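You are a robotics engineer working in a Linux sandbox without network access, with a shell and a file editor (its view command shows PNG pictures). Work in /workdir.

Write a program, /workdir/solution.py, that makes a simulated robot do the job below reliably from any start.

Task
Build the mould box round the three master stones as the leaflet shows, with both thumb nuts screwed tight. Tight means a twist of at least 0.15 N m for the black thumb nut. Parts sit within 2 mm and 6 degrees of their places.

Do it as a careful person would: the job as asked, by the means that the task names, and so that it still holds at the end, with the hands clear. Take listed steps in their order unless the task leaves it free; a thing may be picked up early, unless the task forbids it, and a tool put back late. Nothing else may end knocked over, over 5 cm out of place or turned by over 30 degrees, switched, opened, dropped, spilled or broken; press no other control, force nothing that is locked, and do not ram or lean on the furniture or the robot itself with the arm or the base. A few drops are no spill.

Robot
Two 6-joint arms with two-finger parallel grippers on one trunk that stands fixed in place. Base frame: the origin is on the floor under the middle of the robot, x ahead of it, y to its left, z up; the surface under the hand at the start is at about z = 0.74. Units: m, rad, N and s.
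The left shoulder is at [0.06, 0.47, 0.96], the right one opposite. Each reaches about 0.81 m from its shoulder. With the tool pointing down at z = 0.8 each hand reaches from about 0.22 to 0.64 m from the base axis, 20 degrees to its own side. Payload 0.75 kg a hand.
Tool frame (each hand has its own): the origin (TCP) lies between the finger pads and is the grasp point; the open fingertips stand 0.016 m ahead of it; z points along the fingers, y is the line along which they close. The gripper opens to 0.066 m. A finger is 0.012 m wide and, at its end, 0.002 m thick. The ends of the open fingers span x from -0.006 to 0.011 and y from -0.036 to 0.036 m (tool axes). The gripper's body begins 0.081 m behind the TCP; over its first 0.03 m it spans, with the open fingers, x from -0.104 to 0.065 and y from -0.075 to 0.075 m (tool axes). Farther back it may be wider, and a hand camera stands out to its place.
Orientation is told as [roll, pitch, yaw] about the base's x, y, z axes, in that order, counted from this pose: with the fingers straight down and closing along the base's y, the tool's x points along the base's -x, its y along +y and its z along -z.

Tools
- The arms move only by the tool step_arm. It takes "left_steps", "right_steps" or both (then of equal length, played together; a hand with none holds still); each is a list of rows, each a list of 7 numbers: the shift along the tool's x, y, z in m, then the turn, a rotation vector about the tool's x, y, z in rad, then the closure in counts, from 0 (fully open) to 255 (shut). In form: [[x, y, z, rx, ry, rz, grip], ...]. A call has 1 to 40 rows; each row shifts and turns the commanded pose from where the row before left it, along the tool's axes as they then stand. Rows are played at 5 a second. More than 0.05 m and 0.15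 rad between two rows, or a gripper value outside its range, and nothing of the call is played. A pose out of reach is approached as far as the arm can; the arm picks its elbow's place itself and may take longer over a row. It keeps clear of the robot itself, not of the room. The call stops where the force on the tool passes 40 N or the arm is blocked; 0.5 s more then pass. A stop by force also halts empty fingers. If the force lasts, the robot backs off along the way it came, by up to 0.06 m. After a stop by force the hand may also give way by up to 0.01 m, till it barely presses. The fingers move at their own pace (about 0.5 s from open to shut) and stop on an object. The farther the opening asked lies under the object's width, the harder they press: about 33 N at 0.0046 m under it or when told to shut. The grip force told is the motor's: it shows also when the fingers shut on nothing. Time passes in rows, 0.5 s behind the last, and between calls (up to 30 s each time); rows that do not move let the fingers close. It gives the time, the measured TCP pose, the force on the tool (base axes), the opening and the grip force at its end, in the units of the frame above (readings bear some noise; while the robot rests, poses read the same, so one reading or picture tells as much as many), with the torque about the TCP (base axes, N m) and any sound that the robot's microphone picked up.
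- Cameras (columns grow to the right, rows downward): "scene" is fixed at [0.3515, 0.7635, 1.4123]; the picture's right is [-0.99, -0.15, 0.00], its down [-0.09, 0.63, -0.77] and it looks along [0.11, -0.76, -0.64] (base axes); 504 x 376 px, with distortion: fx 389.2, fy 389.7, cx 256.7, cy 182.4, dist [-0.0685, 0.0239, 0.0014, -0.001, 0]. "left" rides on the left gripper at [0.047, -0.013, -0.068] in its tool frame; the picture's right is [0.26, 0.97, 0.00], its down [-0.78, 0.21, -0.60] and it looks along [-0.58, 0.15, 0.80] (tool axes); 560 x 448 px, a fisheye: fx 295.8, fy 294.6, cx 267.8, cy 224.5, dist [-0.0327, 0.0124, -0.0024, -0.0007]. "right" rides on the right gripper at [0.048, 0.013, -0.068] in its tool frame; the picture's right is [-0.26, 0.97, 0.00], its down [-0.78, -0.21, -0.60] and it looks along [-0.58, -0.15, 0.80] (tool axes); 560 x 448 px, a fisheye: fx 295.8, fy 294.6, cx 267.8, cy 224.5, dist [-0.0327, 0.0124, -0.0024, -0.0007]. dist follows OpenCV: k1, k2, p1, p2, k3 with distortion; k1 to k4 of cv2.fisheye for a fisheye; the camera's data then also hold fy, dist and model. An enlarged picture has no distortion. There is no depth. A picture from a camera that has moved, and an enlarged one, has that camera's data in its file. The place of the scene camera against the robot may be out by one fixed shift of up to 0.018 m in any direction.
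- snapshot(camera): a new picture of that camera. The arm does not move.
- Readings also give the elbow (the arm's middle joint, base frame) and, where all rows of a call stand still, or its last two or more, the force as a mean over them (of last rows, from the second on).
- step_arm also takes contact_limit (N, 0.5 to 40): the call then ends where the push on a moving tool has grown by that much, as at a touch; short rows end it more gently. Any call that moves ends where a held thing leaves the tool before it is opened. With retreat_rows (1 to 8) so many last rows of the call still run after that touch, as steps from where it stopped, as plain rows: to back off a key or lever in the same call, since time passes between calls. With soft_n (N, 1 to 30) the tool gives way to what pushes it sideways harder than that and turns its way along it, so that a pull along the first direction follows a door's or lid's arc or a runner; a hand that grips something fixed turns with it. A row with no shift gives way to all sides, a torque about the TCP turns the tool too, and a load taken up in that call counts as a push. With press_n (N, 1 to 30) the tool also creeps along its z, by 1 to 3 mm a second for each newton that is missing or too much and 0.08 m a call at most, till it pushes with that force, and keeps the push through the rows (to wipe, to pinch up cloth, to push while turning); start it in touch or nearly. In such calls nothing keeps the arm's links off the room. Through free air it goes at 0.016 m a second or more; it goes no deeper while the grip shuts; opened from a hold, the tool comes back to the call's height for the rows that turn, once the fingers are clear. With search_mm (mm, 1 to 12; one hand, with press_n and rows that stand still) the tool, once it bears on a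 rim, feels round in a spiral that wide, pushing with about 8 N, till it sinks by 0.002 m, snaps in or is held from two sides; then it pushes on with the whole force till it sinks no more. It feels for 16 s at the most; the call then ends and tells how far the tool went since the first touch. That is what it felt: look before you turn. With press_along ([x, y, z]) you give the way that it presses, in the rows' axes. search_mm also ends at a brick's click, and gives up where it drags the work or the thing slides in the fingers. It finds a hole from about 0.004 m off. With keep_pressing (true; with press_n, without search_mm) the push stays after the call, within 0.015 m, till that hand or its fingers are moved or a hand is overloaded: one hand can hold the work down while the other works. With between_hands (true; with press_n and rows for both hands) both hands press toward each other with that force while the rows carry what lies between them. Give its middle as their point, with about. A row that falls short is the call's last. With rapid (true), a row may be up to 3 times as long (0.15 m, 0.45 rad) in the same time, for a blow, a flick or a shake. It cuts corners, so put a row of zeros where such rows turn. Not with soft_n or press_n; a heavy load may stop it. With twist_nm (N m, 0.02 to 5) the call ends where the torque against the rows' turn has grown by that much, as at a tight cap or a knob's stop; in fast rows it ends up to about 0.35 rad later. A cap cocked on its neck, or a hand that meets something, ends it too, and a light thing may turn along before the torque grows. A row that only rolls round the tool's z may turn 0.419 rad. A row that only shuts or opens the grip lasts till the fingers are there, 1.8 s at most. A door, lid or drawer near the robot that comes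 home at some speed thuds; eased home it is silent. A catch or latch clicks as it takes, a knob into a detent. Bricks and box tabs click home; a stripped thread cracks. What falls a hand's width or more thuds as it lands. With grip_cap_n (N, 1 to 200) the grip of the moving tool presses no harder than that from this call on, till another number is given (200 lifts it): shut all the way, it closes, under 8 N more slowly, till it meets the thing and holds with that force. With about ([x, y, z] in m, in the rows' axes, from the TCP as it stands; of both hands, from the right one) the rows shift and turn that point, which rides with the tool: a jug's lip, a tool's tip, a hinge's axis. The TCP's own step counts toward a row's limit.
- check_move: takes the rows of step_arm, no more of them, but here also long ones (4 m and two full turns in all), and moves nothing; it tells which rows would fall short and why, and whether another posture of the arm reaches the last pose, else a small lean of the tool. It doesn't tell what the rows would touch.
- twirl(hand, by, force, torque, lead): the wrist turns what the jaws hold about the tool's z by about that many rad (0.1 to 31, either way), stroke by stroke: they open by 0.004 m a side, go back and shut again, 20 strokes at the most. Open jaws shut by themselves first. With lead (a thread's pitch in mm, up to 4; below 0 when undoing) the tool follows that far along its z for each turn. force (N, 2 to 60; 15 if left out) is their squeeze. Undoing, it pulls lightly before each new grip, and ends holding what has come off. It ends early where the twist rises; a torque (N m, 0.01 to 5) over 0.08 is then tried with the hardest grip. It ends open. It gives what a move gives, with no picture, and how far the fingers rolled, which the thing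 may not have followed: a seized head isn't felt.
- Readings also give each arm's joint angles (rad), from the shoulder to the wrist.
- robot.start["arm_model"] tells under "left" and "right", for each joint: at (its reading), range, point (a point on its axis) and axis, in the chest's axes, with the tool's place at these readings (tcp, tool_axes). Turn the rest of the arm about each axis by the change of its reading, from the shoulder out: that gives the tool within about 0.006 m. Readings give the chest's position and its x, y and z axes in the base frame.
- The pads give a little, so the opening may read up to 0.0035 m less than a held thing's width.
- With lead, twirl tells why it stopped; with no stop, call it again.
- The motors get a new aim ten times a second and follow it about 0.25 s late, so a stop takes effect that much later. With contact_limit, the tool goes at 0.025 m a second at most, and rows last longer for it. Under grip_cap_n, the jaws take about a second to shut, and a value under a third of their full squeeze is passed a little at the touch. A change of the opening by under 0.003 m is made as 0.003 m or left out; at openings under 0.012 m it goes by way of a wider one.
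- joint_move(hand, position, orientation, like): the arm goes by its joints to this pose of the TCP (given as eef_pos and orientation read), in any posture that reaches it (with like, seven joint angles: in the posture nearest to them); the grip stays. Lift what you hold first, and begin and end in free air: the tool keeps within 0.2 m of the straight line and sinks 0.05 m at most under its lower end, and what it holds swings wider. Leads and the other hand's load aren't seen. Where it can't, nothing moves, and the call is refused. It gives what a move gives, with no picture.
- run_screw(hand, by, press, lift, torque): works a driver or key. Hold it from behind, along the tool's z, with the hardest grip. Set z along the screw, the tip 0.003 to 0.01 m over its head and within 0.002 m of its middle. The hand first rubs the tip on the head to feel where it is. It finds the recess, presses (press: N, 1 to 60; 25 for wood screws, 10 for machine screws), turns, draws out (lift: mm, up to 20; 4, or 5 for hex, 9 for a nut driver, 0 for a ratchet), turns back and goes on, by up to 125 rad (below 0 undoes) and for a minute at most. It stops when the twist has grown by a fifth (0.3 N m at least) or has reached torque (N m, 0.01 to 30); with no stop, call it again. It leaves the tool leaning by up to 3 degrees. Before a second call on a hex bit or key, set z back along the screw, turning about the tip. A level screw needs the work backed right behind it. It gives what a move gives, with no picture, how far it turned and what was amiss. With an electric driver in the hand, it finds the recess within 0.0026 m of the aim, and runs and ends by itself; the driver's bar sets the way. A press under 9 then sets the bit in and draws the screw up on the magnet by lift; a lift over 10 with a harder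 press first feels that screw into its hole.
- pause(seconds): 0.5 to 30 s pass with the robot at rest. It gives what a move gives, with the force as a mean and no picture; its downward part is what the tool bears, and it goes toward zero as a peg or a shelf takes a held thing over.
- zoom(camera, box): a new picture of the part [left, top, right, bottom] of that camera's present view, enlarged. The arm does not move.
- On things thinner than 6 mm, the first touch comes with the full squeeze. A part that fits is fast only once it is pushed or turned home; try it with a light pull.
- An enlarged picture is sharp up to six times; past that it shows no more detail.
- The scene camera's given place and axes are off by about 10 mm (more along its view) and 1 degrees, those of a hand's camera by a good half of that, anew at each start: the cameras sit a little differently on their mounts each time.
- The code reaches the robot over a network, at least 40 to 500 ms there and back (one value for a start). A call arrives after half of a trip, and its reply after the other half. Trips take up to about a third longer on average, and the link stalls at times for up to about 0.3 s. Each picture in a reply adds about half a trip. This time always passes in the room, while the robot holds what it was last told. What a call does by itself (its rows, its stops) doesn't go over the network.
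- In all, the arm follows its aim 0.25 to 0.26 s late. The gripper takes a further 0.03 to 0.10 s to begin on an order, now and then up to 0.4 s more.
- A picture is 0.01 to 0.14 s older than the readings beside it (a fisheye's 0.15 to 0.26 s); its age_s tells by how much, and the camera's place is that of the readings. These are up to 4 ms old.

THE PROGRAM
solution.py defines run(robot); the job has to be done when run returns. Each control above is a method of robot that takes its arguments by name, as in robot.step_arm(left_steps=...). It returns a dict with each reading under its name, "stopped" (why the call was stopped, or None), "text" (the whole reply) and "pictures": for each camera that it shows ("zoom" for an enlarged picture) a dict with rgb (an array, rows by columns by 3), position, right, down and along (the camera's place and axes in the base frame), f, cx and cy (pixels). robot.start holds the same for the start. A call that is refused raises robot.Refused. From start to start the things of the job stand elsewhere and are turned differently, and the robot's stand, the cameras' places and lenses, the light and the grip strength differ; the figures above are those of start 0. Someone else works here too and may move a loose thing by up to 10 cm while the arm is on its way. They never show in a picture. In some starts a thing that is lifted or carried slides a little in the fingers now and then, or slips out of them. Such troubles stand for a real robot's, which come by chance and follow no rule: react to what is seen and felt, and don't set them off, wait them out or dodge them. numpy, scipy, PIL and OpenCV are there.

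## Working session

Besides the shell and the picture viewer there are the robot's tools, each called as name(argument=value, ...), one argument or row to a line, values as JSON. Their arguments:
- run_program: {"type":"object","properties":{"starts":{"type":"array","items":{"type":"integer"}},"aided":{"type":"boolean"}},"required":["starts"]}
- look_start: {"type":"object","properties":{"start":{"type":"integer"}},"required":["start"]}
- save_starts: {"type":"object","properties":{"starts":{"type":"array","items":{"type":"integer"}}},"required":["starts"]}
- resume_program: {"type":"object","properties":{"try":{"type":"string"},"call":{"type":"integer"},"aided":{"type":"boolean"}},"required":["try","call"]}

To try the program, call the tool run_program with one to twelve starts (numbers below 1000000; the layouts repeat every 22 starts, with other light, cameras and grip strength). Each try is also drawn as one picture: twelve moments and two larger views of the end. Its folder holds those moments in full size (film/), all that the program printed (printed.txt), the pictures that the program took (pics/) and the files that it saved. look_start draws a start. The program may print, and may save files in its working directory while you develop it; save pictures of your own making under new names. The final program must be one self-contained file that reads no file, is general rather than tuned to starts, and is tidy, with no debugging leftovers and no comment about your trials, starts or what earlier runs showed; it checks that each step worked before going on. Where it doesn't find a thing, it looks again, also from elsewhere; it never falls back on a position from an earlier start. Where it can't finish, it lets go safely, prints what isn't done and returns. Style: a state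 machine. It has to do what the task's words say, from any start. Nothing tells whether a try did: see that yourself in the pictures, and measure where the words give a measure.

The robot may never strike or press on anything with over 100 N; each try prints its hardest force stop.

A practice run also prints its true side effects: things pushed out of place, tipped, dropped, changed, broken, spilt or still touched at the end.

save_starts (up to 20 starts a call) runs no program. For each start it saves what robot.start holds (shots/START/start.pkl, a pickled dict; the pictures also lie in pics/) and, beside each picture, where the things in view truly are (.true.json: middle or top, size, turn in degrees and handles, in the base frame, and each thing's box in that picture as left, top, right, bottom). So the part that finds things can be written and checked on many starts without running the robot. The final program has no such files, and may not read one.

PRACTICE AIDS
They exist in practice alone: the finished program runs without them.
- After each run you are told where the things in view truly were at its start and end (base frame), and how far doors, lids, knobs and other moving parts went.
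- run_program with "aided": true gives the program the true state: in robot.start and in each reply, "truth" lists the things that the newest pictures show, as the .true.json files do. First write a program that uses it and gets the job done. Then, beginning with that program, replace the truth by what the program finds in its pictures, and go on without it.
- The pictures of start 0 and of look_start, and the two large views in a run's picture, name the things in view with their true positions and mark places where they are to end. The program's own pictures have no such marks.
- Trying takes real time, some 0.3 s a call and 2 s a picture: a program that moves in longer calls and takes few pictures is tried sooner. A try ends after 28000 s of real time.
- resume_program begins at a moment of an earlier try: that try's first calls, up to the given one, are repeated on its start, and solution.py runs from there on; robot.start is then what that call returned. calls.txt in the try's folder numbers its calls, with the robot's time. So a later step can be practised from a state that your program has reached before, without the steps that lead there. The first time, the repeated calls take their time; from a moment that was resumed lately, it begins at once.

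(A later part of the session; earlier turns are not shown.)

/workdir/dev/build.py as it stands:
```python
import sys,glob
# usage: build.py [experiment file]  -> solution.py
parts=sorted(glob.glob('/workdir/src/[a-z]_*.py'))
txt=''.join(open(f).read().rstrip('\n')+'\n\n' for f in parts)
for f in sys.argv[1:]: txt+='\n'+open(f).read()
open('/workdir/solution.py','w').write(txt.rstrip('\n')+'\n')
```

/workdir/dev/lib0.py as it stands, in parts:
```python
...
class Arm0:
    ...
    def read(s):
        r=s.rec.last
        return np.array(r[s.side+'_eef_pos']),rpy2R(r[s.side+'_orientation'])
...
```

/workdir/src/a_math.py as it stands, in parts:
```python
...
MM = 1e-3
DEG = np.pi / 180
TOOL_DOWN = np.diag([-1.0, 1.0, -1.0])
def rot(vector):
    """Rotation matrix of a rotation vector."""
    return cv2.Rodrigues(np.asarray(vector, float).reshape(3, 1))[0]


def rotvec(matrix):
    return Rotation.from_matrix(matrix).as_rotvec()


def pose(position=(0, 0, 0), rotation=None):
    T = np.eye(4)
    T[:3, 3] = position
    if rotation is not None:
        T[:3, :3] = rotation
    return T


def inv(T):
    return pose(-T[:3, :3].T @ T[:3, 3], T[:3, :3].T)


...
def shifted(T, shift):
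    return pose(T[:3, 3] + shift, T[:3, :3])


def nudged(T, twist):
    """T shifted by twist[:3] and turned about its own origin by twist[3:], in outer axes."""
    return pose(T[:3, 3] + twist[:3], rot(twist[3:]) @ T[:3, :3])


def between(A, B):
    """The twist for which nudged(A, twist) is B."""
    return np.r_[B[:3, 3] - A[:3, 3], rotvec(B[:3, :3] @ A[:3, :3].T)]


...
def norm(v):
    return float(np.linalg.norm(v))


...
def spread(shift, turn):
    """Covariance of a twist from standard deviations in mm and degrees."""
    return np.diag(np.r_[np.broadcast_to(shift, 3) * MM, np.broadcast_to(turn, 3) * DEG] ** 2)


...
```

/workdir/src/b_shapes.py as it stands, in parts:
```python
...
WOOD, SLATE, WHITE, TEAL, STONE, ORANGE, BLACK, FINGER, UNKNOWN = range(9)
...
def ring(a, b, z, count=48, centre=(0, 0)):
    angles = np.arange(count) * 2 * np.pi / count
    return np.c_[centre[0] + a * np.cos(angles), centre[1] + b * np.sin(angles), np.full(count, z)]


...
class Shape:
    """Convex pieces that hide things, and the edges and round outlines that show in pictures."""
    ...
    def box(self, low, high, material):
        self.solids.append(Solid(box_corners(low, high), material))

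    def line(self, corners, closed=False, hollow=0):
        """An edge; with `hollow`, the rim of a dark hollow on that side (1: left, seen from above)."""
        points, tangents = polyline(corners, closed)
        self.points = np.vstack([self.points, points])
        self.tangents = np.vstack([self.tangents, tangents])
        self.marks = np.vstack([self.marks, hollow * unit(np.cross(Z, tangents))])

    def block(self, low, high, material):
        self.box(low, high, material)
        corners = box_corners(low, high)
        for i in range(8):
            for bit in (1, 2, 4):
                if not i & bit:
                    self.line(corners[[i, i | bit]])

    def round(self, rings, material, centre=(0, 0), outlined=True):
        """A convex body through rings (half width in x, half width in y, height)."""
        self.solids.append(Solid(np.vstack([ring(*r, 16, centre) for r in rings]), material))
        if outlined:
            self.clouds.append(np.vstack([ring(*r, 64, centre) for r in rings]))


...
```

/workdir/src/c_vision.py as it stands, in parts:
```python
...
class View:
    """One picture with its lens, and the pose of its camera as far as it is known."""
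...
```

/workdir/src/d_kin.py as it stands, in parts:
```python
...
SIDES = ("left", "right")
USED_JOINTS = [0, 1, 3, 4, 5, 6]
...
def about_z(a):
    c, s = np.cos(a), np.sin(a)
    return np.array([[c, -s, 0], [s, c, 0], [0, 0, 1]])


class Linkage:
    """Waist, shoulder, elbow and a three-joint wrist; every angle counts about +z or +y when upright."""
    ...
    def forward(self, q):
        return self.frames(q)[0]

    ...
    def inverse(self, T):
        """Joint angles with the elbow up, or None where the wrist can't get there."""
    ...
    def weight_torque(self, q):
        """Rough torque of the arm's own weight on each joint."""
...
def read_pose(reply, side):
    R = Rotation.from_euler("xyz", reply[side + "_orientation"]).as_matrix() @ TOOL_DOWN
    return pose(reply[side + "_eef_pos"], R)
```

```bash
cd /workdir; cat > dev/x1a.py <<'E'
exec(open('/workdir/dev/load.py').read())
am,log=pickle.load(open(f'/workdir/runs/011_start4/log.pkl','rb'))
K={s:Linkage({'arm_model':am,'chest position':[0,0,.96]},s) for s in SIDES}
T0={s:read_pose(log[0][2],s) for s in SIDES}
for tag,c,r in log:
    o=f'{tag:7s}'
    for s in SIDES:
        q=np.array(r[s+'_joint angles'])[USED_JOINTS]*K[s].signs
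        o+=' |'+' '.join('%4.0f'%v for v in (q-c[s])*1e3)+' :'+' '.join('%5.1f'%v for v in (read_pose(r,s)[:3,3]-T0[s][:3,3])*1e3)
    print(o)
E
python3 dev/x1a.py
```

```text
pause   |  -2    5   -2   -9    9    7 :  0.0   0.0   0.0 |   2   17   -6    6   12   -2 :  0.0   0.0   0.0
pause   |  -2    7   -0   -9    9    7 :  0.0   0.1  -0.6 |   2   17   -4    6   12   -2 : -0.1  -0.2  -0.3
pause   |  -2    7   -0   -9    9    7 :  0.0   0.3  -0.9 |   2   17   -4    6   12   -2 : -0.1  -0.4  -0.6
pause   |   0    7   -0   -9    9    7 :  0.1   0.4  -1.3 |   2   17   -4    6   12   -2 : -0.2  -0.5  -0.9
pause   |   0    7   -0   -9    9    7 :  0.1   0.5  -1.6 |   2   19   -2    6   12   -2 : -0.2  -0.7  -1.1
pause   |   0    7   -0   -9    9    7 :  0.4   0.7  -1.9 |   2   19   -2    6   12   -2 : -0.3  -0.9  -1.2
hold1   |   0    8    1   -9    9    7 :  0.4   0.7  -2.1 |   2   19   -2    6   12   -2 : -0.3  -1.0  -1.3
hold1   |   0    8    1   -9    9    7 :  0.4   0.8  -2.2 |   2   19   -2    6   12   -2 : -0.3  -1.0  -1.4
hold1   |   0    8    1   -9    9    7 :  0.4   0.9  -2.4 |   2   19   -2    6   12   -2 : -0.3  -1.1  -1.5
hold1   |   0    8    1   -9    9    7 : -0.1   0.8  -2.6 |   2   19   -0    6   10   -2 : -0.3  -1.2  -1.6
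hold1   |   0    8    1   -9    9    7 :  0.0   0.9  -2.8 |   2   19   -0    6   10   -2 : -0.3  -1.2  -1.7
hold1   |   0    8    1   -9    7    7 :  0.0   0.9  -2.9 |   2   19   -0    6   10   -2 : -0.1  -1.2  -1.8
hold2   |   0    8    1   -8    7    7 :  0.0   0.9  -3.1 |  -0   19   -0    4   10   -2 : -0.1  -1.2  -1.9
hold2   |   0   10    1   -8    7    7 :  0.3   1.1  -3.1 |  -0   19   -0    4    7   -2 :  0.4  -0.9  -1.8
hold2   |   0   10    1   -8    7    7 :  0.3   1.1  -3.3 |  -0   19   -0    4    7   -2 :  0.4  -1.0  -2.0
hold2   |   0   10    1   -8    7    7 :  0.3   1.2  -3.4 |  -0   19    1    4    7   -2 :  0.3  -1.1  -2.2
hold2   |   0   10    1   -8    7    7 :  0.3   1.2  -3.6 |  -0   19    1    4    7   -2 :  0.3  -1.2  -2.3
hold2   |   0   10    1   -8    7    7 :  0.3   1.1  -3.7 |  -0   19    1    4    7   -2 :  0.1  -1.4  -2.6
hold5   |   0   10    1   -8    7    7 :  0.3   1.2  -3.9 |  -0   19    1    4    5   -2 :  0.1  -1.6  -2.8
hold5   |   0   12    1   -8    7    7 :  0.3   1.2  -4.1 |  -0   19    3    4    5   -2 :  0.1  -1.7  -2.9
hold5   |   0   12    1   -8    7    7 :  0.2   1.2  -4.5 |  -0   19    3    4    5   -2 :  0.1  -1.7  -3.0
hold5   |   0   12    3   -8    7    7 :  0.2   1.3  -4.8 |  -0   19    3    4    5   -2 :  0.1  -1.8  -3.0
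hold5   |   0   12    3   -8    7    7 :  0.2   1.4  -5.0 |  -0   19    3    4    5   -2 :  0.1  -1.9  -3.1
hold5   |   0   12    3   -8    7    7 :  0.2   1.3  -5.0 |  -0   19    3    4    5   -2 :  0.1  -1.9  -3.1
pause   |   0   14    3   -8    7    7 :  0.2   1.4  -5.3 |  -1   19    3    4    5   -2 :  0.3  -2.0  -3.0
pause   |   1   14    3   -8    7    7 :  0.2   1.5  -5.5 |  -1   19    3    4    5   -2 :  0.3  -2.0  -3.1
pause   |   1   14    3   -8    5    7 :  0.2   1.7  -5.8 |  -1   19    3    4    3   -2 :  0.3  -2.1  -3.1
pause   |   1   14    3   -8    5    7 :  0.2   1.7  -6.0 |  -1   19    3    4    3   -2 :  0.3  -2.1  -3.1
pause   |   1   14    3   -8    5    7 :  0.2   1.8  -6.2 |  -1   19    5    4    3   -2 :  0.4  -2.1  -3.1
pause   |   1   14    3   -8    5    7 :  0.2   1.8  -6.3 |  -1   19    5    4    3   -2 :  0.4  -2.1  -3.1
ramp0   |   0   15    3   -8    5    9 :  0.4   2.0  -6.3 |  -2   19    5    4    3   -2 :  0.4  -2.1  -3.1
ramp0   |  -1   15    3   -8    5    9 :  0.5   2.0  -6.3 |  -3   19    5    4    3   -2 :  0.3  -2.1  -3.3
ramp0   |  -2   15    3   -8    5    9 :  0.6   2.0  -6.3 |  -1   19    5    4    3    0 : -0.5  -1.3  -3.3
ramp0   |  -3   15    3    1    5   -4 :  1.9   2.9  -5.7 |  -2   19    5    4    3    0 : -0.5  -1.2  -3.3
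ramp0   |  -4   15    3    1    2   -4 :  2.2   2.7  -5.8 |  -1   19    5    4    2    0 : -0.9  -0.2  -3.4
ramp0   |  -5   15    3   -1    2   -4 :  2.1   2.6  -5.9 |  -2   19    5    4    2    0 : -1.0  -0.1  -3.5
ramp0   |  -4   15    3   -1    3   -0 :  2.1   3.2  -6.1 |  -3   19    7    4    2    0 : -1.0  -0.1  -3.5
ramp0   |  -5   15    3   -1    3   -0 :  2.2   3.3  -6.0 |  -4   19    7    4    2    0 : -1.1  -0.1  -3.6
ramp0   |  -4   15    3   -1    3   -0 :  2.5   3.8  -6.3 |  -3   17    7    4   -0    0 : -1.6   0.7  -3.6
ramp0   |  -3   15    3   -2    3    3 :  2.9   4.6  -6.4 |  -4   17    7    4   -0    0 : -1.6   0.8  -3.6
ramp0   |  -3   15    3   -2    3    3 :  3.3   5.0  -6.4 |  -4   17    7    4   -0    0 : -2.2   1.8  -3.6
ramp0   |  -2   15    3   -2    3    5 :  3.8   5.5  -6.5 |  -3   17    7    4   -0    0 : -2.3   1.9  -3.6
ramp0   |  -1   15    3   -2    3    7 :  4.2   6.2  -6.4 |  -2   17    7    4   -0    2 : -2.9   2.9  -3.7
ramp0   |   0   17    5   -2    2    9 :  4.5   7.3  -7.1 |  -3   17    7    4    5   -2 : -3.7   2.4  -3.9
ramp1   |   0   14    5   -2    2    3 :  4.4   7.5  -7.3 |  -2   14    5    4    7   -3 : -3.8   2.7  -3.7
ramp1   |   0   11    5   -2    2    3 :  4.3   7.6  -7.5 |  -2   13    5    4    3   -3 : -3.6   3.2  -3.5
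ramp1   |   0    8    5   -2    2    3 :  4.3   7.7  -7.6 |  -2   10    5    2    2   -2 : -3.1   3.4  -3.4
ramp1   |   0    5    5   -4    3    3 :  4.1   7.6  -7.8 |  -2    7    8    2   -4    0 : -2.8   3.1  -4.1
ramp1   |   0    2    5   -4    3    3 :  4.1   7.6  -7.9 |  -2    4    8    4   -4    0 : -3.2   3.3  -4.4
ramp1   |   0    1    5   -4   -0    3 :  4.6   7.3  -8.2 |  -2    1   10    4   -7    0 : -3.5   3.7  -5.1
ramp1   |   0    3    7   -6    3    3 :  3.7   7.6 -11.3 |  -2   -1   12    4   -4    0 : -4.0   3.4  -6.5
ramp1   |   0    2    7   -6    3    3 :  3.7   7.7 -12.3 |  -2    0   12    4   -4    0 : -4.3   3.1  -7.7
ramp1   |   0    0    7   -6   -0    3 :  3.9   7.5 -12.8 |  -2   -3   12    4   -4    0 : -4.5   3.1  -8.6
ramp1   |   0    6    7   -1    5    3 :  3.8   8.6 -17.8 |   2    4   12    1   -0    4 : -5.5   3.2 -13.8
ramp1   |   0    5    7   -1    3    3 :  3.8   8.5 -17.9 |   2    3   12    4   -2    4 : -5.4   3.7 -13.8
ramp1   |   0    5    7   -2    3    3 :  3.6   8.5 -20.4 |   2    2   12   -1   -2    5 : -5.0   3.0 -15.3
ramp1   |   0    4    5   -2    3    3 :  3.6   8.4 -20.8 |   2    2   12    2   -2    5 : -5.3   3.5 -16.9
ramp1   |   0    6    5   -2    3    3 :  3.5   8.5 -23.0 |   2   -1   12    2   -4    5 : -5.2   3.6 -17.4
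ramp2   |   0    6    2   -2    3    3 :  3.5   8.5 -23.2 |   2    6    9    2    2    5 : -6.2   3.0 -20.5
ramp2   |   0    8   -1   -2    3    3 :  3.4   8.3 -23.9 |   2    6    6    2    2    4 : -6.3   2.9 -20.6
ramp2   |   0    8   -4   -2    3    3 :  3.4   8.3 -24.1 |   2    6    5    2    2    4 : -6.5   2.5 -21.1
ramp2   |   0    8   -5   -4    7    3 :  2.7   9.0 -25.1 |   2    6    8    2   -2    4 : -7.6   2.1 -23.1
ramp2   |   0   10   -8   -4    7    3 :  2.4   9.1 -25.5 |   2    6    5    1   -2    4 : -7.6   1.1 -23.4
ramp2   |   0   10    1   -4    2    3 :  0.6  10.4 -29.0 |   2    6    2    4   -0    2 : -8.1   1.4 -23.6
ramp2   |   0   10    1   -4   -0    3 : -0.3  10.9 -30.4 |  -0    8    3    4   -0    2 : -8.6   0.9 -24.8
ramp2   |   0   10    2   -4   -0    3 : -1.2  11.3 -31.7 |  -0    8    3    6   -2    2 : -9.4   0.7 -26.3
ramp2   |   0   10   -1   -6   -0    3 : -1.4  11.4 -31.9 |  -0    8    6    2   -2    4 :-10.4  -0.5 -27.4
ramp2   |   0   10   -3    1   -0    2 : -1.0  12.3 -32.4 |  -0    8    4    4   -2    4 :-11.1  -0.6 -28.4
ramp2   |   0   10   -4   -1    5    2 : -2.0  13.2 -32.9 |  -0    8    3    4   -2    4 :-11.6  -1.0 -29.0
ramp2   |   0   12   -5   -1    5    2 : -2.3  13.3 -33.4 |  -0    8    4    4   -2    4 :-12.1  -1.7 -30.1
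ramp2   |   0   12   -5   -1    5    2 : -3.4  14.0 -34.9 |  -0    8    1    4   -2    4 :-12.3  -1.8 -30.3
ramp2   |   0   12   -4   -1    3    2 : -4.2  14.4 -36.2 |  -0    8    5    4   -2    4 :-13.7  -3.0 -32.6
leftonly |  -1   12   -4   -1    3    3 : -3.9  15.1 -36.3 |  -0    8    5    1   -2    4 :-13.6  -3.3 -32.7
leftonly |  -3   12   -4   -1    3    5 : -3.9  15.3 -36.5 |  -0    8    5    1   -2    4 :-13.7  -3.4 -32.8
leftonly |  -3   12   -4   -2    5    3 : -3.9  16.3 -36.9 |   2   10    5    1   -2    4 :-13.7  -3.4 -33.0
leftonly |  -3   12   -4   -2    7    3 : -3.8  17.1 -36.8 |   2   10    6    1   -2    4 :-13.8  -3.4 -33.1
leftonly |  -3   13   -2   -2    7    3 : -3.3  17.8 -37.1 |   2   10    6    1   -2    4 :-14.0  -3.4 -33.0
leftonly |  -2   13   -2   -2    5    3 : -2.5  19.1 -37.5 |   2   10    6    1   -2    4 :-14.0  -3.4 -33.1
leftonly |  -2   13   -2   -2    5    7 : -2.2  19.9 -37.7 |   2   10    6    1   -0    4 :-14.1  -3.4 -33.2
leftonly |  -2   13   -1   -2    5    7 : -1.5  20.5 -38.0 |   2   10    6    1   -0    4 :-14.1  -3.4 -33.3
```

```bash
cd /workdir; ls runs/008_start4/pics/*.png | wc -l; python3 - <<'E'
import pickle,cv2,numpy as np
L=pickle.load(open('runs/008_start4/log.pkl','rb'))
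ims=[]
for i,(n,kw,r) in enumerate(L):
    if n=='zoom':
        im=np.array(r['pictures']['zoom']['rgb'])
        im=cv2.resize(im,(280,280),interpolation=cv2.INTER_AREA); cv2.putText(im,str(i),(4,18),0,.6,(255,0,255),2); ims.append(im)
while len(ims)%6: ims.append(ims[0]*0)
cv2.imwrite('pics/m1.png',np.vstack([np.hstack(ims[i:i+6]) for i in range(0,len(ims),6)])[...,::-1])
E
```

```text
59
```

View /workdir/pics/m1.png

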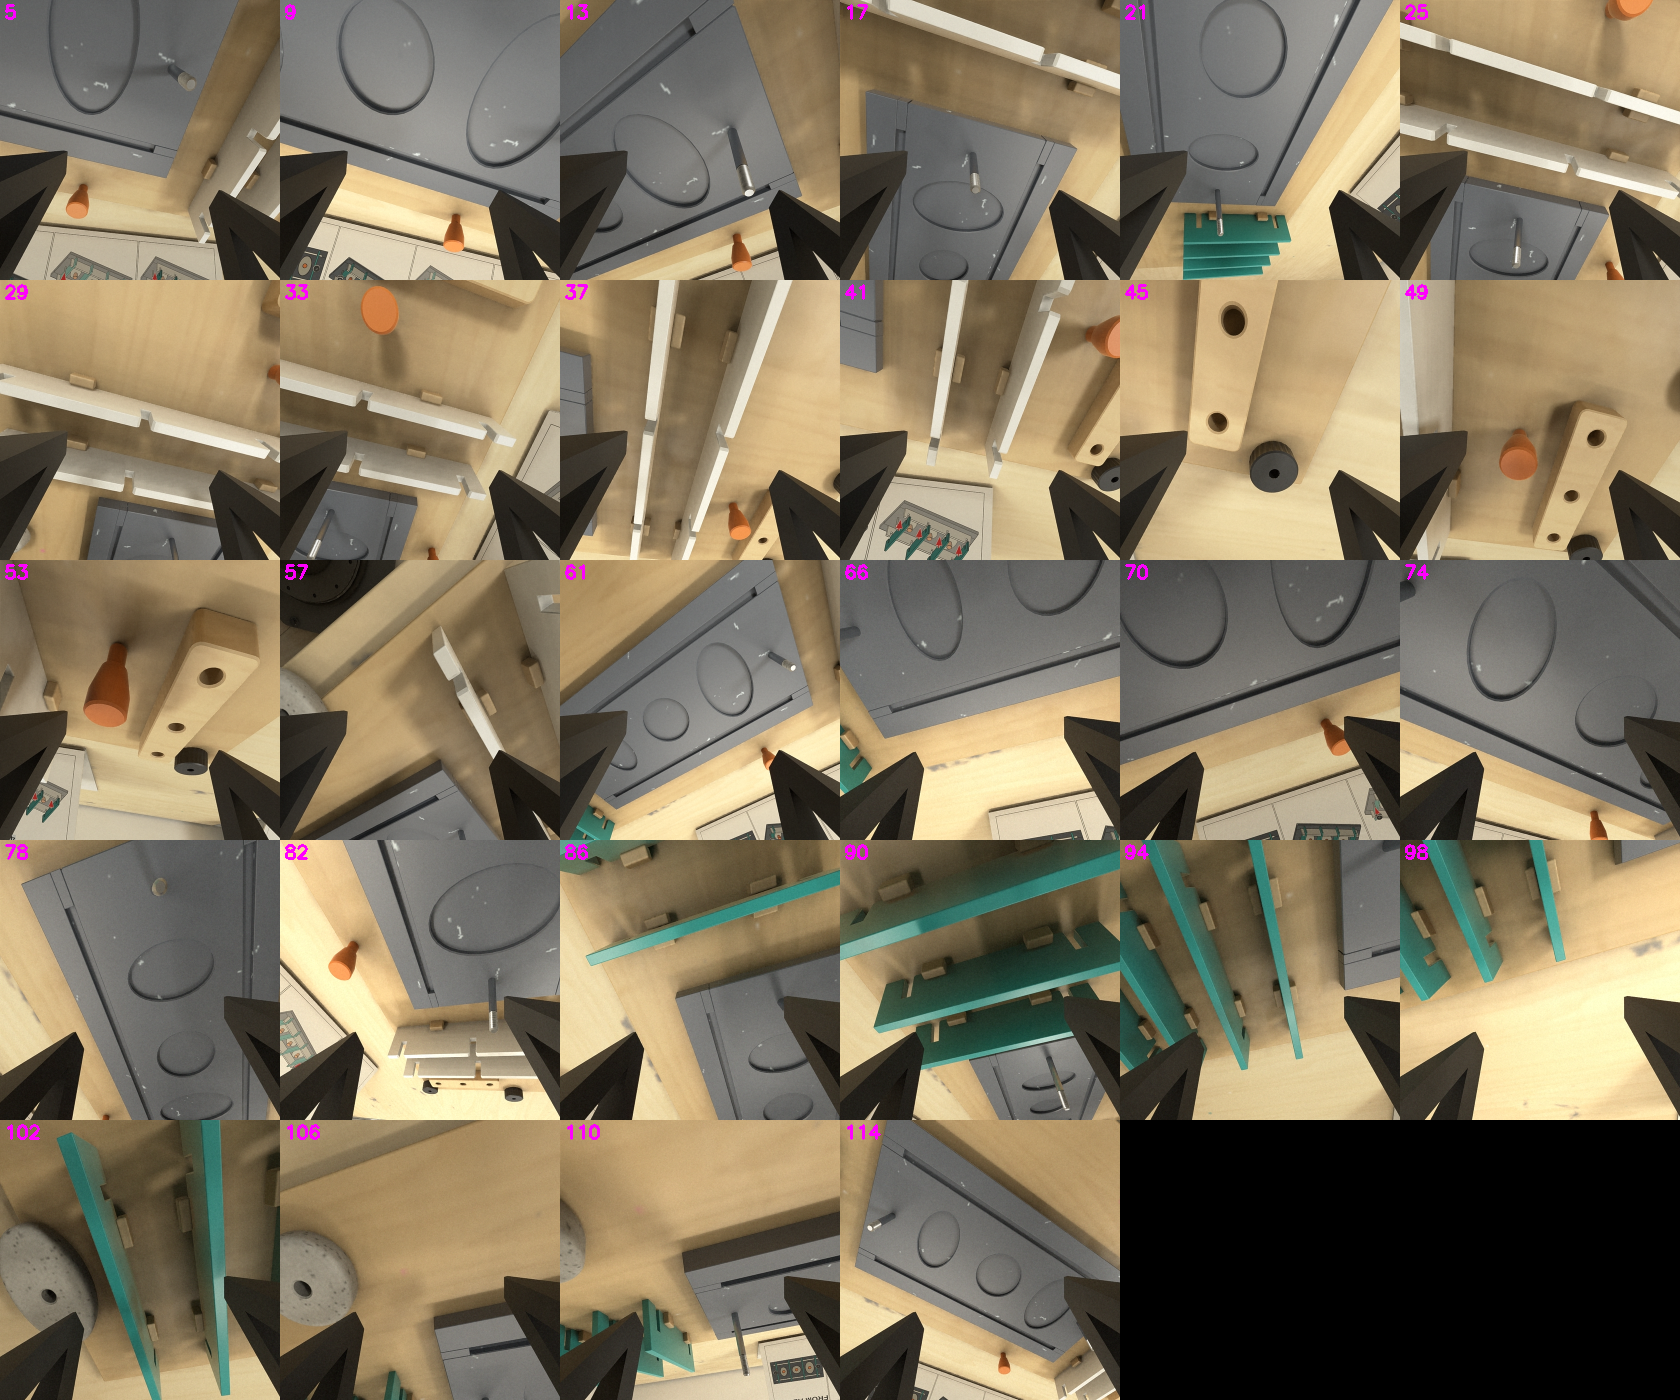

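```bash
cd /workdir; cat dev/k1.py | head -60; python3 - <<'E'
import pickle
D,G=pickle.load(open('/workdir/dev/g5.pkl','rb'))
print({k:round(float(v),2) for k,v in G.items()})
print(D[0].keys())
E
```

```text
exec(open('/workdir/dev/load.py').read())
from kin import Kin,J6
from lib0 import rpy2R
from scipy.optimize import least_squares
D,G=pickle.load(open('/workdir/dev/g5.pkl','rb'))
start=pickle.load(open('/workdir/shots/4/start.pkl','rb'))
U=np.array([1e3,1e3,1e3,57.3,57.3,57.3])
for side in('left','right'):
    K=Kin(start,side); data=[]; qprev=None
    for o in D:
        if o['side']!=side: continue
        rd=o['rd']; Tr=pose(rd[side+'_eef_pos'],rpy2R(rd[side+'_orientation'])); v=View(o['pic'])
        data.append([np.array(rd[side+'_joint angles'])[J6],Tr,v.told,shifted(o['cam'],[0.463,0.009,0]),o['sc'][0],np.array(rd[side+'_force'])])
    Ms=[inv(d[1])@d[2] for d in data]
    M=pose(np.mean([m[:3,3] for m in Ms],0),orthonormal(np.mean([m[:3,:3] for m in Ms],0)))
    print(side,'mount',M[:3].round(4).tolist(),np.std([between(M,m) for m in Ms],0)*U)
    print('fk-read',np.std([between(pose(*K.fk(d[0])),d[1]) for d in data],0)*U,np.mean([between(pose(*K.fk(d[0])),d[1]) for d in data],0)*U)
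    for d in data:
        T=d[2]@inv(M); d[0]=K.ik(T[:3,3],T[:3,:3],d[0])[0]
    prev=np.array(start[side+'_joint angles'])[J6]
    for d in data: d.append(np.sign(d[0]-prev)); prev=d[0]
    data=[d for d in data if d[4]>0.5]
    print('raw',np.mean([between(d[2],d[3]) for d in data],0)*U,np.std([between(d[2],d[3]) for d in data],0)*U)
    def grav(q):
        p,R,J,P,A=K.fk(q,True)
        ms=[(1,0.8,(P[1]+P[2])/2+0.2*(P[2]-P[1])),(2,0.3,P[2]+0.35*(P[4]-P[2])),(3,0.4,P[2]+0.85*(P[4]-P[2])),(4,0.12,P[4]+0.04*R[:,2]),(5,0.7,p-0.11*R[:,2]+0.01*R[:,0])]
        return np.array([sum(A[j]@np.cross(c-P[j],[0,0,-9.81*m]) for k,m,c in ms if k>=j) for j in range(6)])
    taus=[grav(d[0]) for d in data]
    for name,use in(('off',[]),('off+grav',['g']),('off+grav+sign',['g','s']),('off+grav+dir',['g','d']),('off+grav+scale',['g','k']),('off+grav+ecc',['g','e']),('all',['g','s','e','L'])):
        def pred(x,d,tau):
            q=d[0]+x[:6]
            if 'g' in use: q=q+x[12:18]*tau
            if 's' in use: q=q+x[18:24]*np.tanh(tau/0.03)
            if 'd' in use: q=q+x[18:24]*d[6]
            if 'k' in use: q=q+x[18:24]*d[0]
            if 'e' in use: q=q+x[24:30]*np.sin(d[0])+x[30:36]*np.cos(d[0])
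            return nudged(pose(*K.fk(q)),np.r_[x[36:39],0,0,0])@nudged(M,x[6:12])
        def res(x): return np.r_[np.concatenate([between(pred(x,d,t),d[3])*U/[1,1,1,.2,.2,.2] for d,t in zip(data,taus)]),x[:6]/.05,x[6:9]/.005,x[9:12]/.012,x[12:36]/0.05,x[36:]/0.001]
        s=least_squares(res,np.zeros(39),loss='soft_l1'); x=s.x
        r=np.array([between(pred(x,d,t),d[3])*U for d,t in zip(data,taus)])
        print(name,'rms',np.sqrt((r**2).mean(0)),'\n    off',x[:6]*1e3,'mount',x[6:12]*U,'\n    g',x[12:18]*1e3,'s',x[18:24]*1e3,'e',x[24:36]*1e3 if 'e' in use else '',x[36:]*1e3)
{'H': 14.78, 'gx': 56.22, 'gw': 7.11, 'gl': 140.69, 'ry': 82.24, 'ry2': 81.77, 'a1': 42.59, 'b1': 27.31, 'a2': 28.01, 'a3': 33.35, 'b3': 22.44, 'sy': 134.51, 'sr': 2.89, 'hx': 80.0, 'hy': 160.0, 'n1': 41.03, 'n2': 123.21, 'nw': 6.79, 'nd': 21.84, 'cn': 56.21, 'cw': 8.0, 'cd': 23.92, 'ly1': 205.32, 'ly2': 250.54, 'lx': -20.44, 'cx': 40.27, 'cy1': -205.6, 'cy2': -253.01, 'cy3': -300.39, 'cy4': -347.64, 'bx': -20.18, 'bz': 9.0, 'rl': 85.94, 'rc': 35.17, 'rw': 7.81, 'rh': 11.13, 'rg': 3.7, 'rt': 5.0, 'sh': 57.0, 'th': 2.99, 'lh': 49.52, 'ch': 44.63}
dict_keys(['side', 'pic', 'zoom', 'rd', 'R', 't', 'dark', 'cam', 'zcam', 'vb', 'zb', 'sc', 'info'])
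```

```bash
cd /workdir; cat > dev/m1.py <<'E'
exec(open('/workdir/dev/load.py').read())
from scipy.optimize import least_squares
for s in (4,0,9):
    st=pickle.load(open(f'/workdir/shots/{s}/start.pkl','rb'))
    for side in SIDES:
        M=inv(read_pose(st,side))@View(st['pictures'][side]).told
        print(s,side,M[:3].round(4).tolist())
# friction fit
rows=[]
for s in (4,1,7):
    am,log=pickle.load(open(f'/workdir/runs/010_start{s}/log.pkl','rb'))
    for side in SIDES:
        K=Linkage({'arm_model':am,'chest position':[0,0,.96]},side)
        for k,(c,r) in enumerate(log):
            if k%11 in(1,6):
                q=K.inverse(read_pose(r,side)); rows.append((s,side,np.sign(c[side]-log[k-1][0][side]),q-c[side],K.weight_torque(q),q))
for j in range(6):
  print('joint',j)
  for key in [(s,side) for s in(4,1,7) for side in SIDES]+[None]:
    R=[r for r in rows if key is None or r[:2]==key]
    sg=np.array([r[2][j] for r in R]); e=np.array([r[3][j] for r in R])*1e3; t=np.array([r[4][j] for r in R])
    A=np.c_[np.ones(len(R)),-sg] if j in(0,5) else np.c_[np.ones(len(R)),-sg,t,-sg*abs(t)]
    x=np.linalg.lstsq(A,e,rcond=None)[0]
    print('  ',key,x.round(2),'rms %.1f'%np.std(e-A@x),'tau',t.min().round(2),t.max().round(2))
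print(K.limits,K.signs,K.upper,K.forearm,K.hand)
E
python3 dev/m1.py
```

```text
4 left [[0.2546, -0.7759, -0.5772, 0.0466], [0.967, 0.2056, 0.1502, -0.0126], [0.0021, -0.5964, 0.8027, -0.0692]]
4 right [[-0.2562, -0.7747, -0.5782, 0.0476], [0.9666, -0.2046, -0.1543, 0.0122], [0.0012, -0.5984, 0.8012, -0.068]]
0 left [[0.2563, -0.7754, -0.5771, 0.0479], [0.9666, 0.2066, 0.1517, -0.0116], [0.0016, -0.5967, 0.8024, -0.0688]]
0 right [[-0.2566, -0.7761, -0.5761, 0.047], [0.9665, -0.2044, -0.1552, 0.0128], [0.0027, -0.5966, 0.8025, -0.068]]
9 left [[0.2564, -0.7754, -0.5771, 0.0481], [0.9666, 0.2069, 0.1515, -0.0119], [0.0019, -0.5967, 0.8025, -0.0692]]
9 right [[-0.2562, -0.7761, -0.5762, 0.0469], [0.9666, -0.2052, -0.1534, 0.0131], [0.0008, -0.5963, 0.8028, -0.0682]]
joint 0
   (4, 'left') [0.86 2.5 ] rms 3.0 tau 0.0 0.0
   (4, 'right') [0.51 3.05] rms 2.4 tau 0.0 0.0
   (1, 'left') [-0.75  5.03] rms 3.6 tau 0.0 0.0
   (1, 'right') [-0.12  2.77] rms 2.5 tau 0.0 0.0
   (7, 'left') [-0.65  2.59] rms 2.3 tau 0.0 0.0
   (7, 'right') [-1.09  3.06] rms 1.4 tau 0.0 0.0
   None [-0.21  3.17] rms 2.8 tau 0.0 0.0
joint 1
   (4, 'left') [ 1.45 13.88  2.85  0.66] rms 3.8 tau 2.56 7.59
   (4, 'right') [ 8.83 11.87  2.04  1.06] rms 4.7 tau 2.57 8.34
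   (1, 'left') [ 4.91 11.35  2.27  1.23] rms 2.0 tau 2.58 7.57
   (1, 'right') [ 2.52 11.62  2.93  1.07] rms 2.9 tau 2.55 8.36
   (7, 'left') [ 6.04 11.95  2.03  1.21] rms 1.9 tau 2.58 7.57
   (7, 'right') [ 3.86 11.84  2.81  1.22] rms 2.3 tau 2.54 8.32
   None [ 3.22 12.28  2.76  1.05] rms 3.4 tau 2.54 8.36
joint 2
   (4, 'left') [ 9.08 21.36  0.06 -3.97] rms 3.9 tau 3.14 3.78
   (4, 'right') [-50.98 -18.35  16.25   7.65] rms 7.4 tau 3.24 3.78
   (1, 'left') [ -5.26 -14.11   3.67   6.41] rms 3.0 tau 3.13 3.77
   (1, 'right') [36.68 10.74 -8.35 -0.3 ] rms 5.8 tau 3.24 3.79
   (7, 'left') [-12.46 -11.88   5.9    5.5 ] rms 3.2 tau 3.13 3.78
   (7, 'right') [ 0.23  9.18  1.88 -0.63] rms 3.0 tau 3.24 3.79
   None [ 4.17 -2.68  0.97  3.09] rms 5.0 tau 3.13 3.79
joint 3
   (4, 'left') [-0.35  2.19  1.77  9.58] rms 4.0 tau -0.28 0.2
   (4, 'right') [-0.22  5.42 16.16 -9.25] rms 2.7 tau -0.19 0.32
   (1, 'left') [-0.32  5.19  4.74  6.12] rms 4.0 tau -0.28 0.2
   (1, 'right') [ 0.8   3.27  4.53 -0.18] rms 3.3 tau -0.19 0.32
   (7, 'left') [ 0.66  3.3  15.46  1.65] rms 2.2 tau -0.28 0.2
   (7, 'right') [ 1.8   2.93 10.86  8.61] rms 3.3 tau -0.19 0.32
   None [0.45 3.74 9.37 2.76] rms 3.6 tau -0.28 0.32
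joint 4
   (4, 'left') [-3.59  5.52 25.88  1.14] rms 4.2 tau -0.03 0.25
   (4, 'right') [-1.51  2.78 -0.75 15.43] rms 4.7 tau -0.02 0.39
   (1, 'left') [-0.77  2.48  1.69 15.01] rms 3.2 tau -0.03 0.25
   (1, 'right') [ 1.15  6.91 -5.36 -0.13] rms 3.1 tau -0.02 0.39
   (7, 'left') [-1.53  4.79  8.34 12.33] rms 2.9 tau -0.02 0.25
   (7, 'right') [-1.79  4.52 14.15  0.5 ] rms 2.1 tau -0.02 0.38
   None [-1.32  4.52  6.65  7.14] rms 3.8 tau -0.03 0.39
joint 5
   (4, 'left') [1.48 3.42] rms 4.8 tau 0.0 0.0
   (4, 'right') [0.35 4.87] rms 4.3 tau 0.0 0.0
   (1, 'left') [-0.14  2.37] rms 6.5 tau 0.0 0.0
   (1, 'right') [-2.24  1.1 ] rms 3.4 tau 0.0 0.0
   (7, 'left') [0.06 2.06] rms 4.7 tau 0.0 0.0
   (7, 'right') [-3.61  2.49] rms 3.6 tau 0.0 0.0
   None [-0.68  2.72] rms 5.1 tau 0.0 0.0
[[-3.054  3.054]
 [-1.815  1.222]
 [ 0.035  3.107]
 [-3.054  3.054]
 [-1.833  2.199]
 [-3.054  3.054]] [1. 1. 1. 1. 1. 1.] [0.06 0.   0.3 ] 0.30006156035053877 0.19980553045398916
```

```bash
cd /workdir; cat > src/e_parts.py <<'E'

# ---------------------------------------------------------------- the kit

BASE_TOP, BASE_HEIGHT, BOARD_HEIGHT = 0.764, 15 * MM, 9 * MM
BASE_HALF = np.array([80, 160]) * MM
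BOARD_LOW, BOARD_HIGH = np.array([-170.2, -400]) * MM, np.array([129.8, 400]) * MM
GROOVE_X, GROOVE_DEPTH = 56.2 * MM, 5 * MM
RECESSES = {"oval": (42.5 * MM, 27.4 * MM, 82.2 * MM), "round": (28 * MM, 28 * MM, 0.0),
            "small": (33.2 * MM, 22.3 * MM, -82 * MM)}
RECESS_DEPTH = 3 * MM
STUD_Y, STUD_TOP = 134.5 * MM, 57 * MM
NOTCHES = np.array([-123.2, -41.05, 41.05, 123.2]) * MM
WALL_TOP = 45 * MM
LONG_RACKS = [(-20.3 * MM, y * MM) for y in (205.3, 250.4)]
CROSS_RACKS = [(40.2 * MM, y * MM) for y in (-205.5, -252.8, -300.2, -347.5)]


def base_shape():
    shape = Shape()
    shape.block(np.r_[-BASE_HALF, -BASE_HEIGHT], np.r_[BASE_HALF, 0], SLATE)
    for sign in (1, -1):
        x0, x1, y = sign * GROOVE_X - 3.55 * MM, sign * GROOVE_X + 3.55 * MM, 140.6 * MM
        shape.line([[x0, -y, 0], [x1, -y, 0], [x1, y, 0], [x0, y, 0]], closed=True, hollow=1)
        shape.round([(3 * MM, 3 * MM, 0), (3 * MM, 3 * MM, STUD_TOP)], UNKNOWN, (0, sign * STUD_Y), outlined=False)
    for a, b, y in RECESSES.values():
        shape.line(ring(a, b, 0, 96, (0, y)), closed=True, hollow=1)
    return shape


def board_shape():
    shape = Shape()
    shape.block(np.r_[BOARD_LOW, -BASE_HEIGHT - BOARD_HEIGHT], np.r_[BOARD_HIGH, -BASE_HEIGHT], WOOD)
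    for racks, apart in ((LONG_RACKS, 85.8 * MM), (CROSS_RACKS, 35.2 * MM)):
        for x, y in racks:
            for dx in (-apart, apart):
                for dy in (-6.2 * MM, 6.2 * MM):
                    middle = np.array([x + dx, y + dy, 5.7 * MM - BASE_HEIGHT])
                    half = np.array([8, 2.5, 5.7]) * MM
                    shape.box(middle - half, middle + half, WOOD)
    return shape


def wall_shape(half, notches, width, depth, material, up):
    """A wall about its middle, its length along x, with notches in its top (up 1) or bottom (up -1)."""
    shape = Shape()
    x, y, z = half
    profile = [(-x, -z), (x, -z), (x, z)]
    for n in notches[::-1]:
        profile += [(n + width / 2, z), (n + width / 2, z - depth), (n - width / 2, z - depth), (n - width / 2, z)]
    profile.append((-x, z))
    for face in (-y, y):
        shape.line([[a, face, b * up] for a, b in profile], closed=True)
    for a, b in profile:
        shape.line([[a, -y, b * up], [a, y, b * up]])
    shape.box([-x, -y, -z * up], [x, y, (z - depth) * up], material)
    cuts = np.r_[-x, np.add.outer(notches, [-width / 2, width / 2]).ravel(), x]
    for a, b in cuts.reshape(-1, 2):
        shape.box([a, -y, (z - depth - MM) * up], [b, y, z * up], material)
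    return shape


def stone_shape(half):
    shape = Shape()
    a, b, h = half
    shape.round([(a - inset * MM, b - inset * MM, z) for inset, z in
                 ((1.5, -h), (0, 2 * MM - h), (0, h - 5 * MM), (1.5, h - 1.5 * MM), (5, h))], STONE)
    shape.line(ring(5 * MM, 5 * MM, h, 32), closed=True, hollow=1)
    return shape


def cone_shape():
    shape = Shape()
    for rings in (((4, -19), (4, -6)), ((4.2, -8), (9.5, 15), (9.5, 19))):
        shape.round([(r * MM, r * MM, z * MM) for r, z in rings], ORANGE)
    return shape


def nut_shape():
    shape = Shape()
    shape.round([(r * MM, r * MM, z * MM) for r, z in ((14, -8), (15, -7), (15, 7), (14, 8))], BLACK)
    return shape


class Kind:
    """What parts of one sort share: half their size, their shape and the turn that leaves them alike."""

    def __init__(self, name, half, material, period, shape):
        self.name, self.half, self.material, self.period = name, np.array(half) * MM, material, period
        self.shape = shape(self.half)


BASE_SHAPE, BOARD_SHAPE = base_shape(), board_shape()
OVAL = Kind("oval", (41.5, 26.5, 9), STONE, np.pi, stone_shape)
ROUND = Kind("round", (27, 27, 9), STONE, 0, stone_shape)
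SMALL = Kind("small", (32.2, 21.3, 9), STONE, np.pi, stone_shape)
CONE = Kind("cone", (9.5, 9.5, 19), ORANGE, 0, lambda half: cone_shape())
NUT = Kind("nut", (15, 15, 8), BLACK, 0, lambda half: nut_shape())
LONG = Kind("long wall", (140, 3, 25), WHITE, np.pi,
            lambda half: wall_shape(half, NOTCHES, 7 * MM, 22 * MM, WHITE, 1))
CROSS = Kind("cross wall", (75, 3, 22.5), TEAL, np.pi,
             lambda half: wall_shape(half, np.array([-GROOVE_X, GROOVE_X]), 7.6 * MM, 23.5 * MM, TEAL, -1))
E
cat > src/f_calib.py <<'E'

# ---------------------------------------------------------------- where hands and cameras truly are


class Calibration:
    """Kalman filter over the base's place and over what each arm's readings leave out.

    The state holds the base's x, y and yaw, and for each arm the offsets of its joints, the shift of its
    foot, the error of its camera's mount and an error of the tool's pose that fades as the arm moves on.
    """

    JOINTS, FOOT, MOUNT, PASSING, SIZE = slice(0, 6), slice(6, 9), slice(9, 15), slice(15, 21), 21
    PASSING_COV = spread(0.7, 0.15)

    def __init__(self, links):
        self.links = links
        arm = np.r_[np.array([20, 20, 20, 45, 40, 45]) * 1e-3, np.full(3, 3 * MM), np.full(3, 3.5 * MM),
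                    np.full(3, 0.6 * DEG), np.sqrt(np.diag(self.PASSING_COV))]
        self.x = np.zeros(3 + 2 * self.SIZE)
        self.P = np.diag(np.r_[0.05, 0.05, 0.1, arm, arm] ** 2)

    def span(self, side, part=slice(0, SIZE)):
        first = 3 + self.SIZE * SIDES.index(side)
        return slice(first + part.start, first + part.stop)

    def base(self, x=None):
        x = self.x if x is None else x
        return pose([x[0], x[1], BASE_TOP], about_z(x[2]))

    def doubt_base(self, shift, turn):
        self.P[:3, :3] += np.diag([shift, shift, turn]) ** 2

    def tool(self, side, q, read, x=None):
        """True tool pose for the joint angles and the pose that are read."""
        own = (self.x if x is None else x)[self.span(side)]
        link = self.links[side]
        T = link.forward(q + own[self.JOINTS]) @ inv(link.forward(q)) @ read
        return nudged(shifted(T, own[self.FOOT]), own[self.PASSING])

    def joints_for(self, side, T):
        """Joint readings at which the tool truly has this pose, or None."""
        own = self.x[self.span(side)]
        q = self.links[side].inverse(shifted(nudged(T, -own[self.PASSING]), -own[self.FOOT]))
        return None if q is None else q - own[self.JOINTS]

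    def mount(self, side, nominal, x=None):
        return nudged(nominal, (self.x if x is None else x)[self.span(side, self.MOUNT)])

    def moved(self, side, distance):
        """Lets the passing error fade after the tool has gone some distance."""
        keep, own = np.exp(-distance / 0.15), self.span(side, self.PASSING)
        self.x[own] *= keep
        self.P[own] *= keep
        self.P[:, own] *= keep
        self.P[own, own] += self.PASSING_COV * (1 - keep ** 2)

    def slopes(self, measure, side):
        """Derivatives of measure(state) by the states of the base and of one arm."""
        H, here = np.zeros((6, len(self.x))), measure(self.x)
        for i in np.r_[0:3, self.span(side)]:
            H[:, i] = (measure(self.x + 1e-5 * (np.arange(len(self.x)) == i)) - here) / 1e-5
        return H

    def doubt(self, measure, side):
        H = self.slopes(measure, side)
        return H @ self.P @ H.T

    def update(self, miss, side, info):
        """Takes in that miss(state) should be zero, with this information."""
        prior = self.x
        for _ in range(3):
            H = self.slopes(miss, side)
            gain = self.P @ H.T @ np.linalg.solve(np.eye(6) + info @ H @ self.P @ H.T, info)
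            last, self.x = self.x, prior - gain @ (miss(self.x) + H @ (prior - self.x))
            if np.abs(self.x - last).max() < 2e-3:
                break
        self.P = self.P - gain @ H @ self.P
        self.P = (self.P + self.P.T) / 2
E
cat > src/g_arm.py <<'E'

# ---------------------------------------------------------------- moving an arm

FULL_OPENING = 0.066
ROW_SHIFT, ROW_TURN = 0.045, 0.14


class Arm:
    """One arm: what it last read, where it is told to be, and the play of its joints."""

    def __init__(self, start, side, link, calibration):
        self.side, self.link, self.calibration = side, link, calibration
        self.read = read_pose(start, side)
        self.take(start)
        self.aim, self.opening = self.read, FULL_OPENING
        self.trail = np.zeros((2, 6))
        self.nominal_mount = inv(self.read) @ View(start["pictures"][side]).told

    def take(self, reply):
        read = read_pose(reply, self.side)
        change = between(self.read, read)
        self.calibration.moved(self.side, norm(change[:3]) + 0.1 * norm(change[3:]))
        self.read, self.width = read, reply[self.side + "_width"]
        self.force = np.array(reply[self.side + "_force"])
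        coarse = np.array(reply[self.side + "_joint angles"])[USED_JOINTS] * self.link.signs
        fine = self.link.inverse(read)
        self.q = fine if fine is not None and np.abs(fine - coarse).max() < 0.02 else coarse

    @property
    def tool(self):
        return self.calibration.tool(self.side, self.q, self.read)

    def camera(self, x=None):
        calibration = self.calibration
        return calibration.tool(self.side, self.q, self.read, x) @ calibration.mount(self.side, self.nominal_mount, x)

    def play(self, q):
        """How far each joint sags from its command, and how far friction holds it back."""
        torque = self.link.weight_torque(q)
        sag = np.array([0, 3.5, 4, 0.4, -1.3, 0]) + np.array([0, 2.7, 1, 10, 7, 0]) * torque
        drag = np.array([3, 12, 3.5, 3.7, 4.5, 2.7]) + np.array([0, 1.1, 1.2, 3, 7, 0]) * np.abs(torque)
        return sag * 1e-3 + self.trail.mean(0), drag * 1e-3 + (self.trail[0] - self.trail[1]) / 2

    def command(self, q, way):
        """The pose to ask for, so that joints which move in the given ways come to rest at q."""
        sag, drag = self.play(q)
        return self.link.forward(q - sag + drag * way)

    def row(self, T, opening=None):
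        """The row that takes the commanded pose to T."""
        if opening is not None:
            self.opening = float(np.clip(opening, 0, FULL_OPENING))
        step, self.aim = inv(self.aim) @ T, T
        return [*map(float, step[:3, 3]), *map(float, rotvec(step[:3, :3])), 255 * (1 - self.opening / FULL_OPENING)]

    def rows(self, T, opening=None):
        """As many rows as it takes to get the commanded pose to T."""
        start, twist = self.aim, between(self.aim, T)
        count = int(max(norm(twist[:3]) / ROW_SHIFT, norm(twist[3:]) / ROW_TURN)) + 1
        return [self.row(nudged(start, twist * (i + 1) / count), opening) for i in range(count)]

    def rows_through(self, path, opening=None, relax=True):
        """Rows through the joint readings of a path, with the play taken up beforehand and let out after."""
        path = np.array(path)
        steps = np.diff(np.vstack([self.q, path]), axis=0)
        ways = np.clip(steps / 0.0007, -1, 1)
        rows = self.rows(self.command(self.q, 0.8 * ways[0]), opening)
        for q, way in zip(path, ways):
            rows += self.rows(self.command(q, way))
        if relax:
            rows += self.rows(self.aim) + self.rows(self.command(path[-1], 0))
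        return rows
E
cat > dev/x2.py <<'E'
import pickle
def run(robot):
    rng=np.random.default_rng(0); log=[]
    links={s:Linkage(robot.start,s) for s in SIDES}; cal=Calibration(links)
    arms={s:Arm(robot.start,s,links[s],cal) for s in SIDES}
    def take(r):
        for a in arms.values(): a.take(r)
    for s,sg in zip(SIDES,(1,-1)):
        take(robot.joint_move(hand=s,position=[0.38,0.25*sg,0.98],orientation=[0,0,0])); arms[s].aim=pose([0.38,0.25*sg,0.98],TOOL_DOWN)
    def go(paths,tag):
        rows={s:arms[s].rows_through(paths[s]) for s in SIDES}; n=max(map(len,rows.values()))
        for s in SIDES: rows[s]+=[[0,0,0,0,0,0,0]]*(n-len(rows[s]))
        q0={s:arms[s].q.copy() for s in SIDES}
        r=robot.step_arm(**{s+'_steps':rows[s] for s in SIDES}); take(r)
        log.append((tag,q0,{s:paths[s][-1] for s in SIDES},{s:arms[s].q.copy() for s in SIDES}))
    for k in range(10):
        q={}
        for s,sg in zip(SIDES,(1,-1)):
            while True:
                T=pose([rng.uniform(.35,.58),sg*rng.uniform(.16,.35),rng.uniform(.90,.92)],rot([rng.uniform(-.4,.4),-rng.uniform(0,.6),0])@about_z(rng.uniform(-1,1))@TOOL_DOWN)
                q[s]=links[s].inverse(T)
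                if q[s] is not None and q[s][2]>0.4 and q[s][4]>0.5 and links[s].inverse(shifted(T,[0,0,.03])) is not None:break
        go({s:np.linspace(arms[s].q,q[s],20)[1:] for s in SIDES},'long')
        for i in range(4): go({s:[q[s]] for s in SIDES},f'fix{i}')
        T={s:links[s].forward(q[s]) for s in SIDES}
        go({s:[links[s].inverse(shifted(T[s],[0,0,-d])) for d in (.004,.008,.012)] for s in SIDES},'down')
        go({s:[links[s].inverse(shifted(T[s],[0,0,d])) for d in (0,.012)] for s in SIDES},'up')
    pickle.dump((robot.start['arm_model'],log),open('log.pkl','wb'))
E
python3 dev/build.py dev/x2.py; python3 -c "exec(open('/workdir/dev/load.py').read())"
```

```text
(no output)
```

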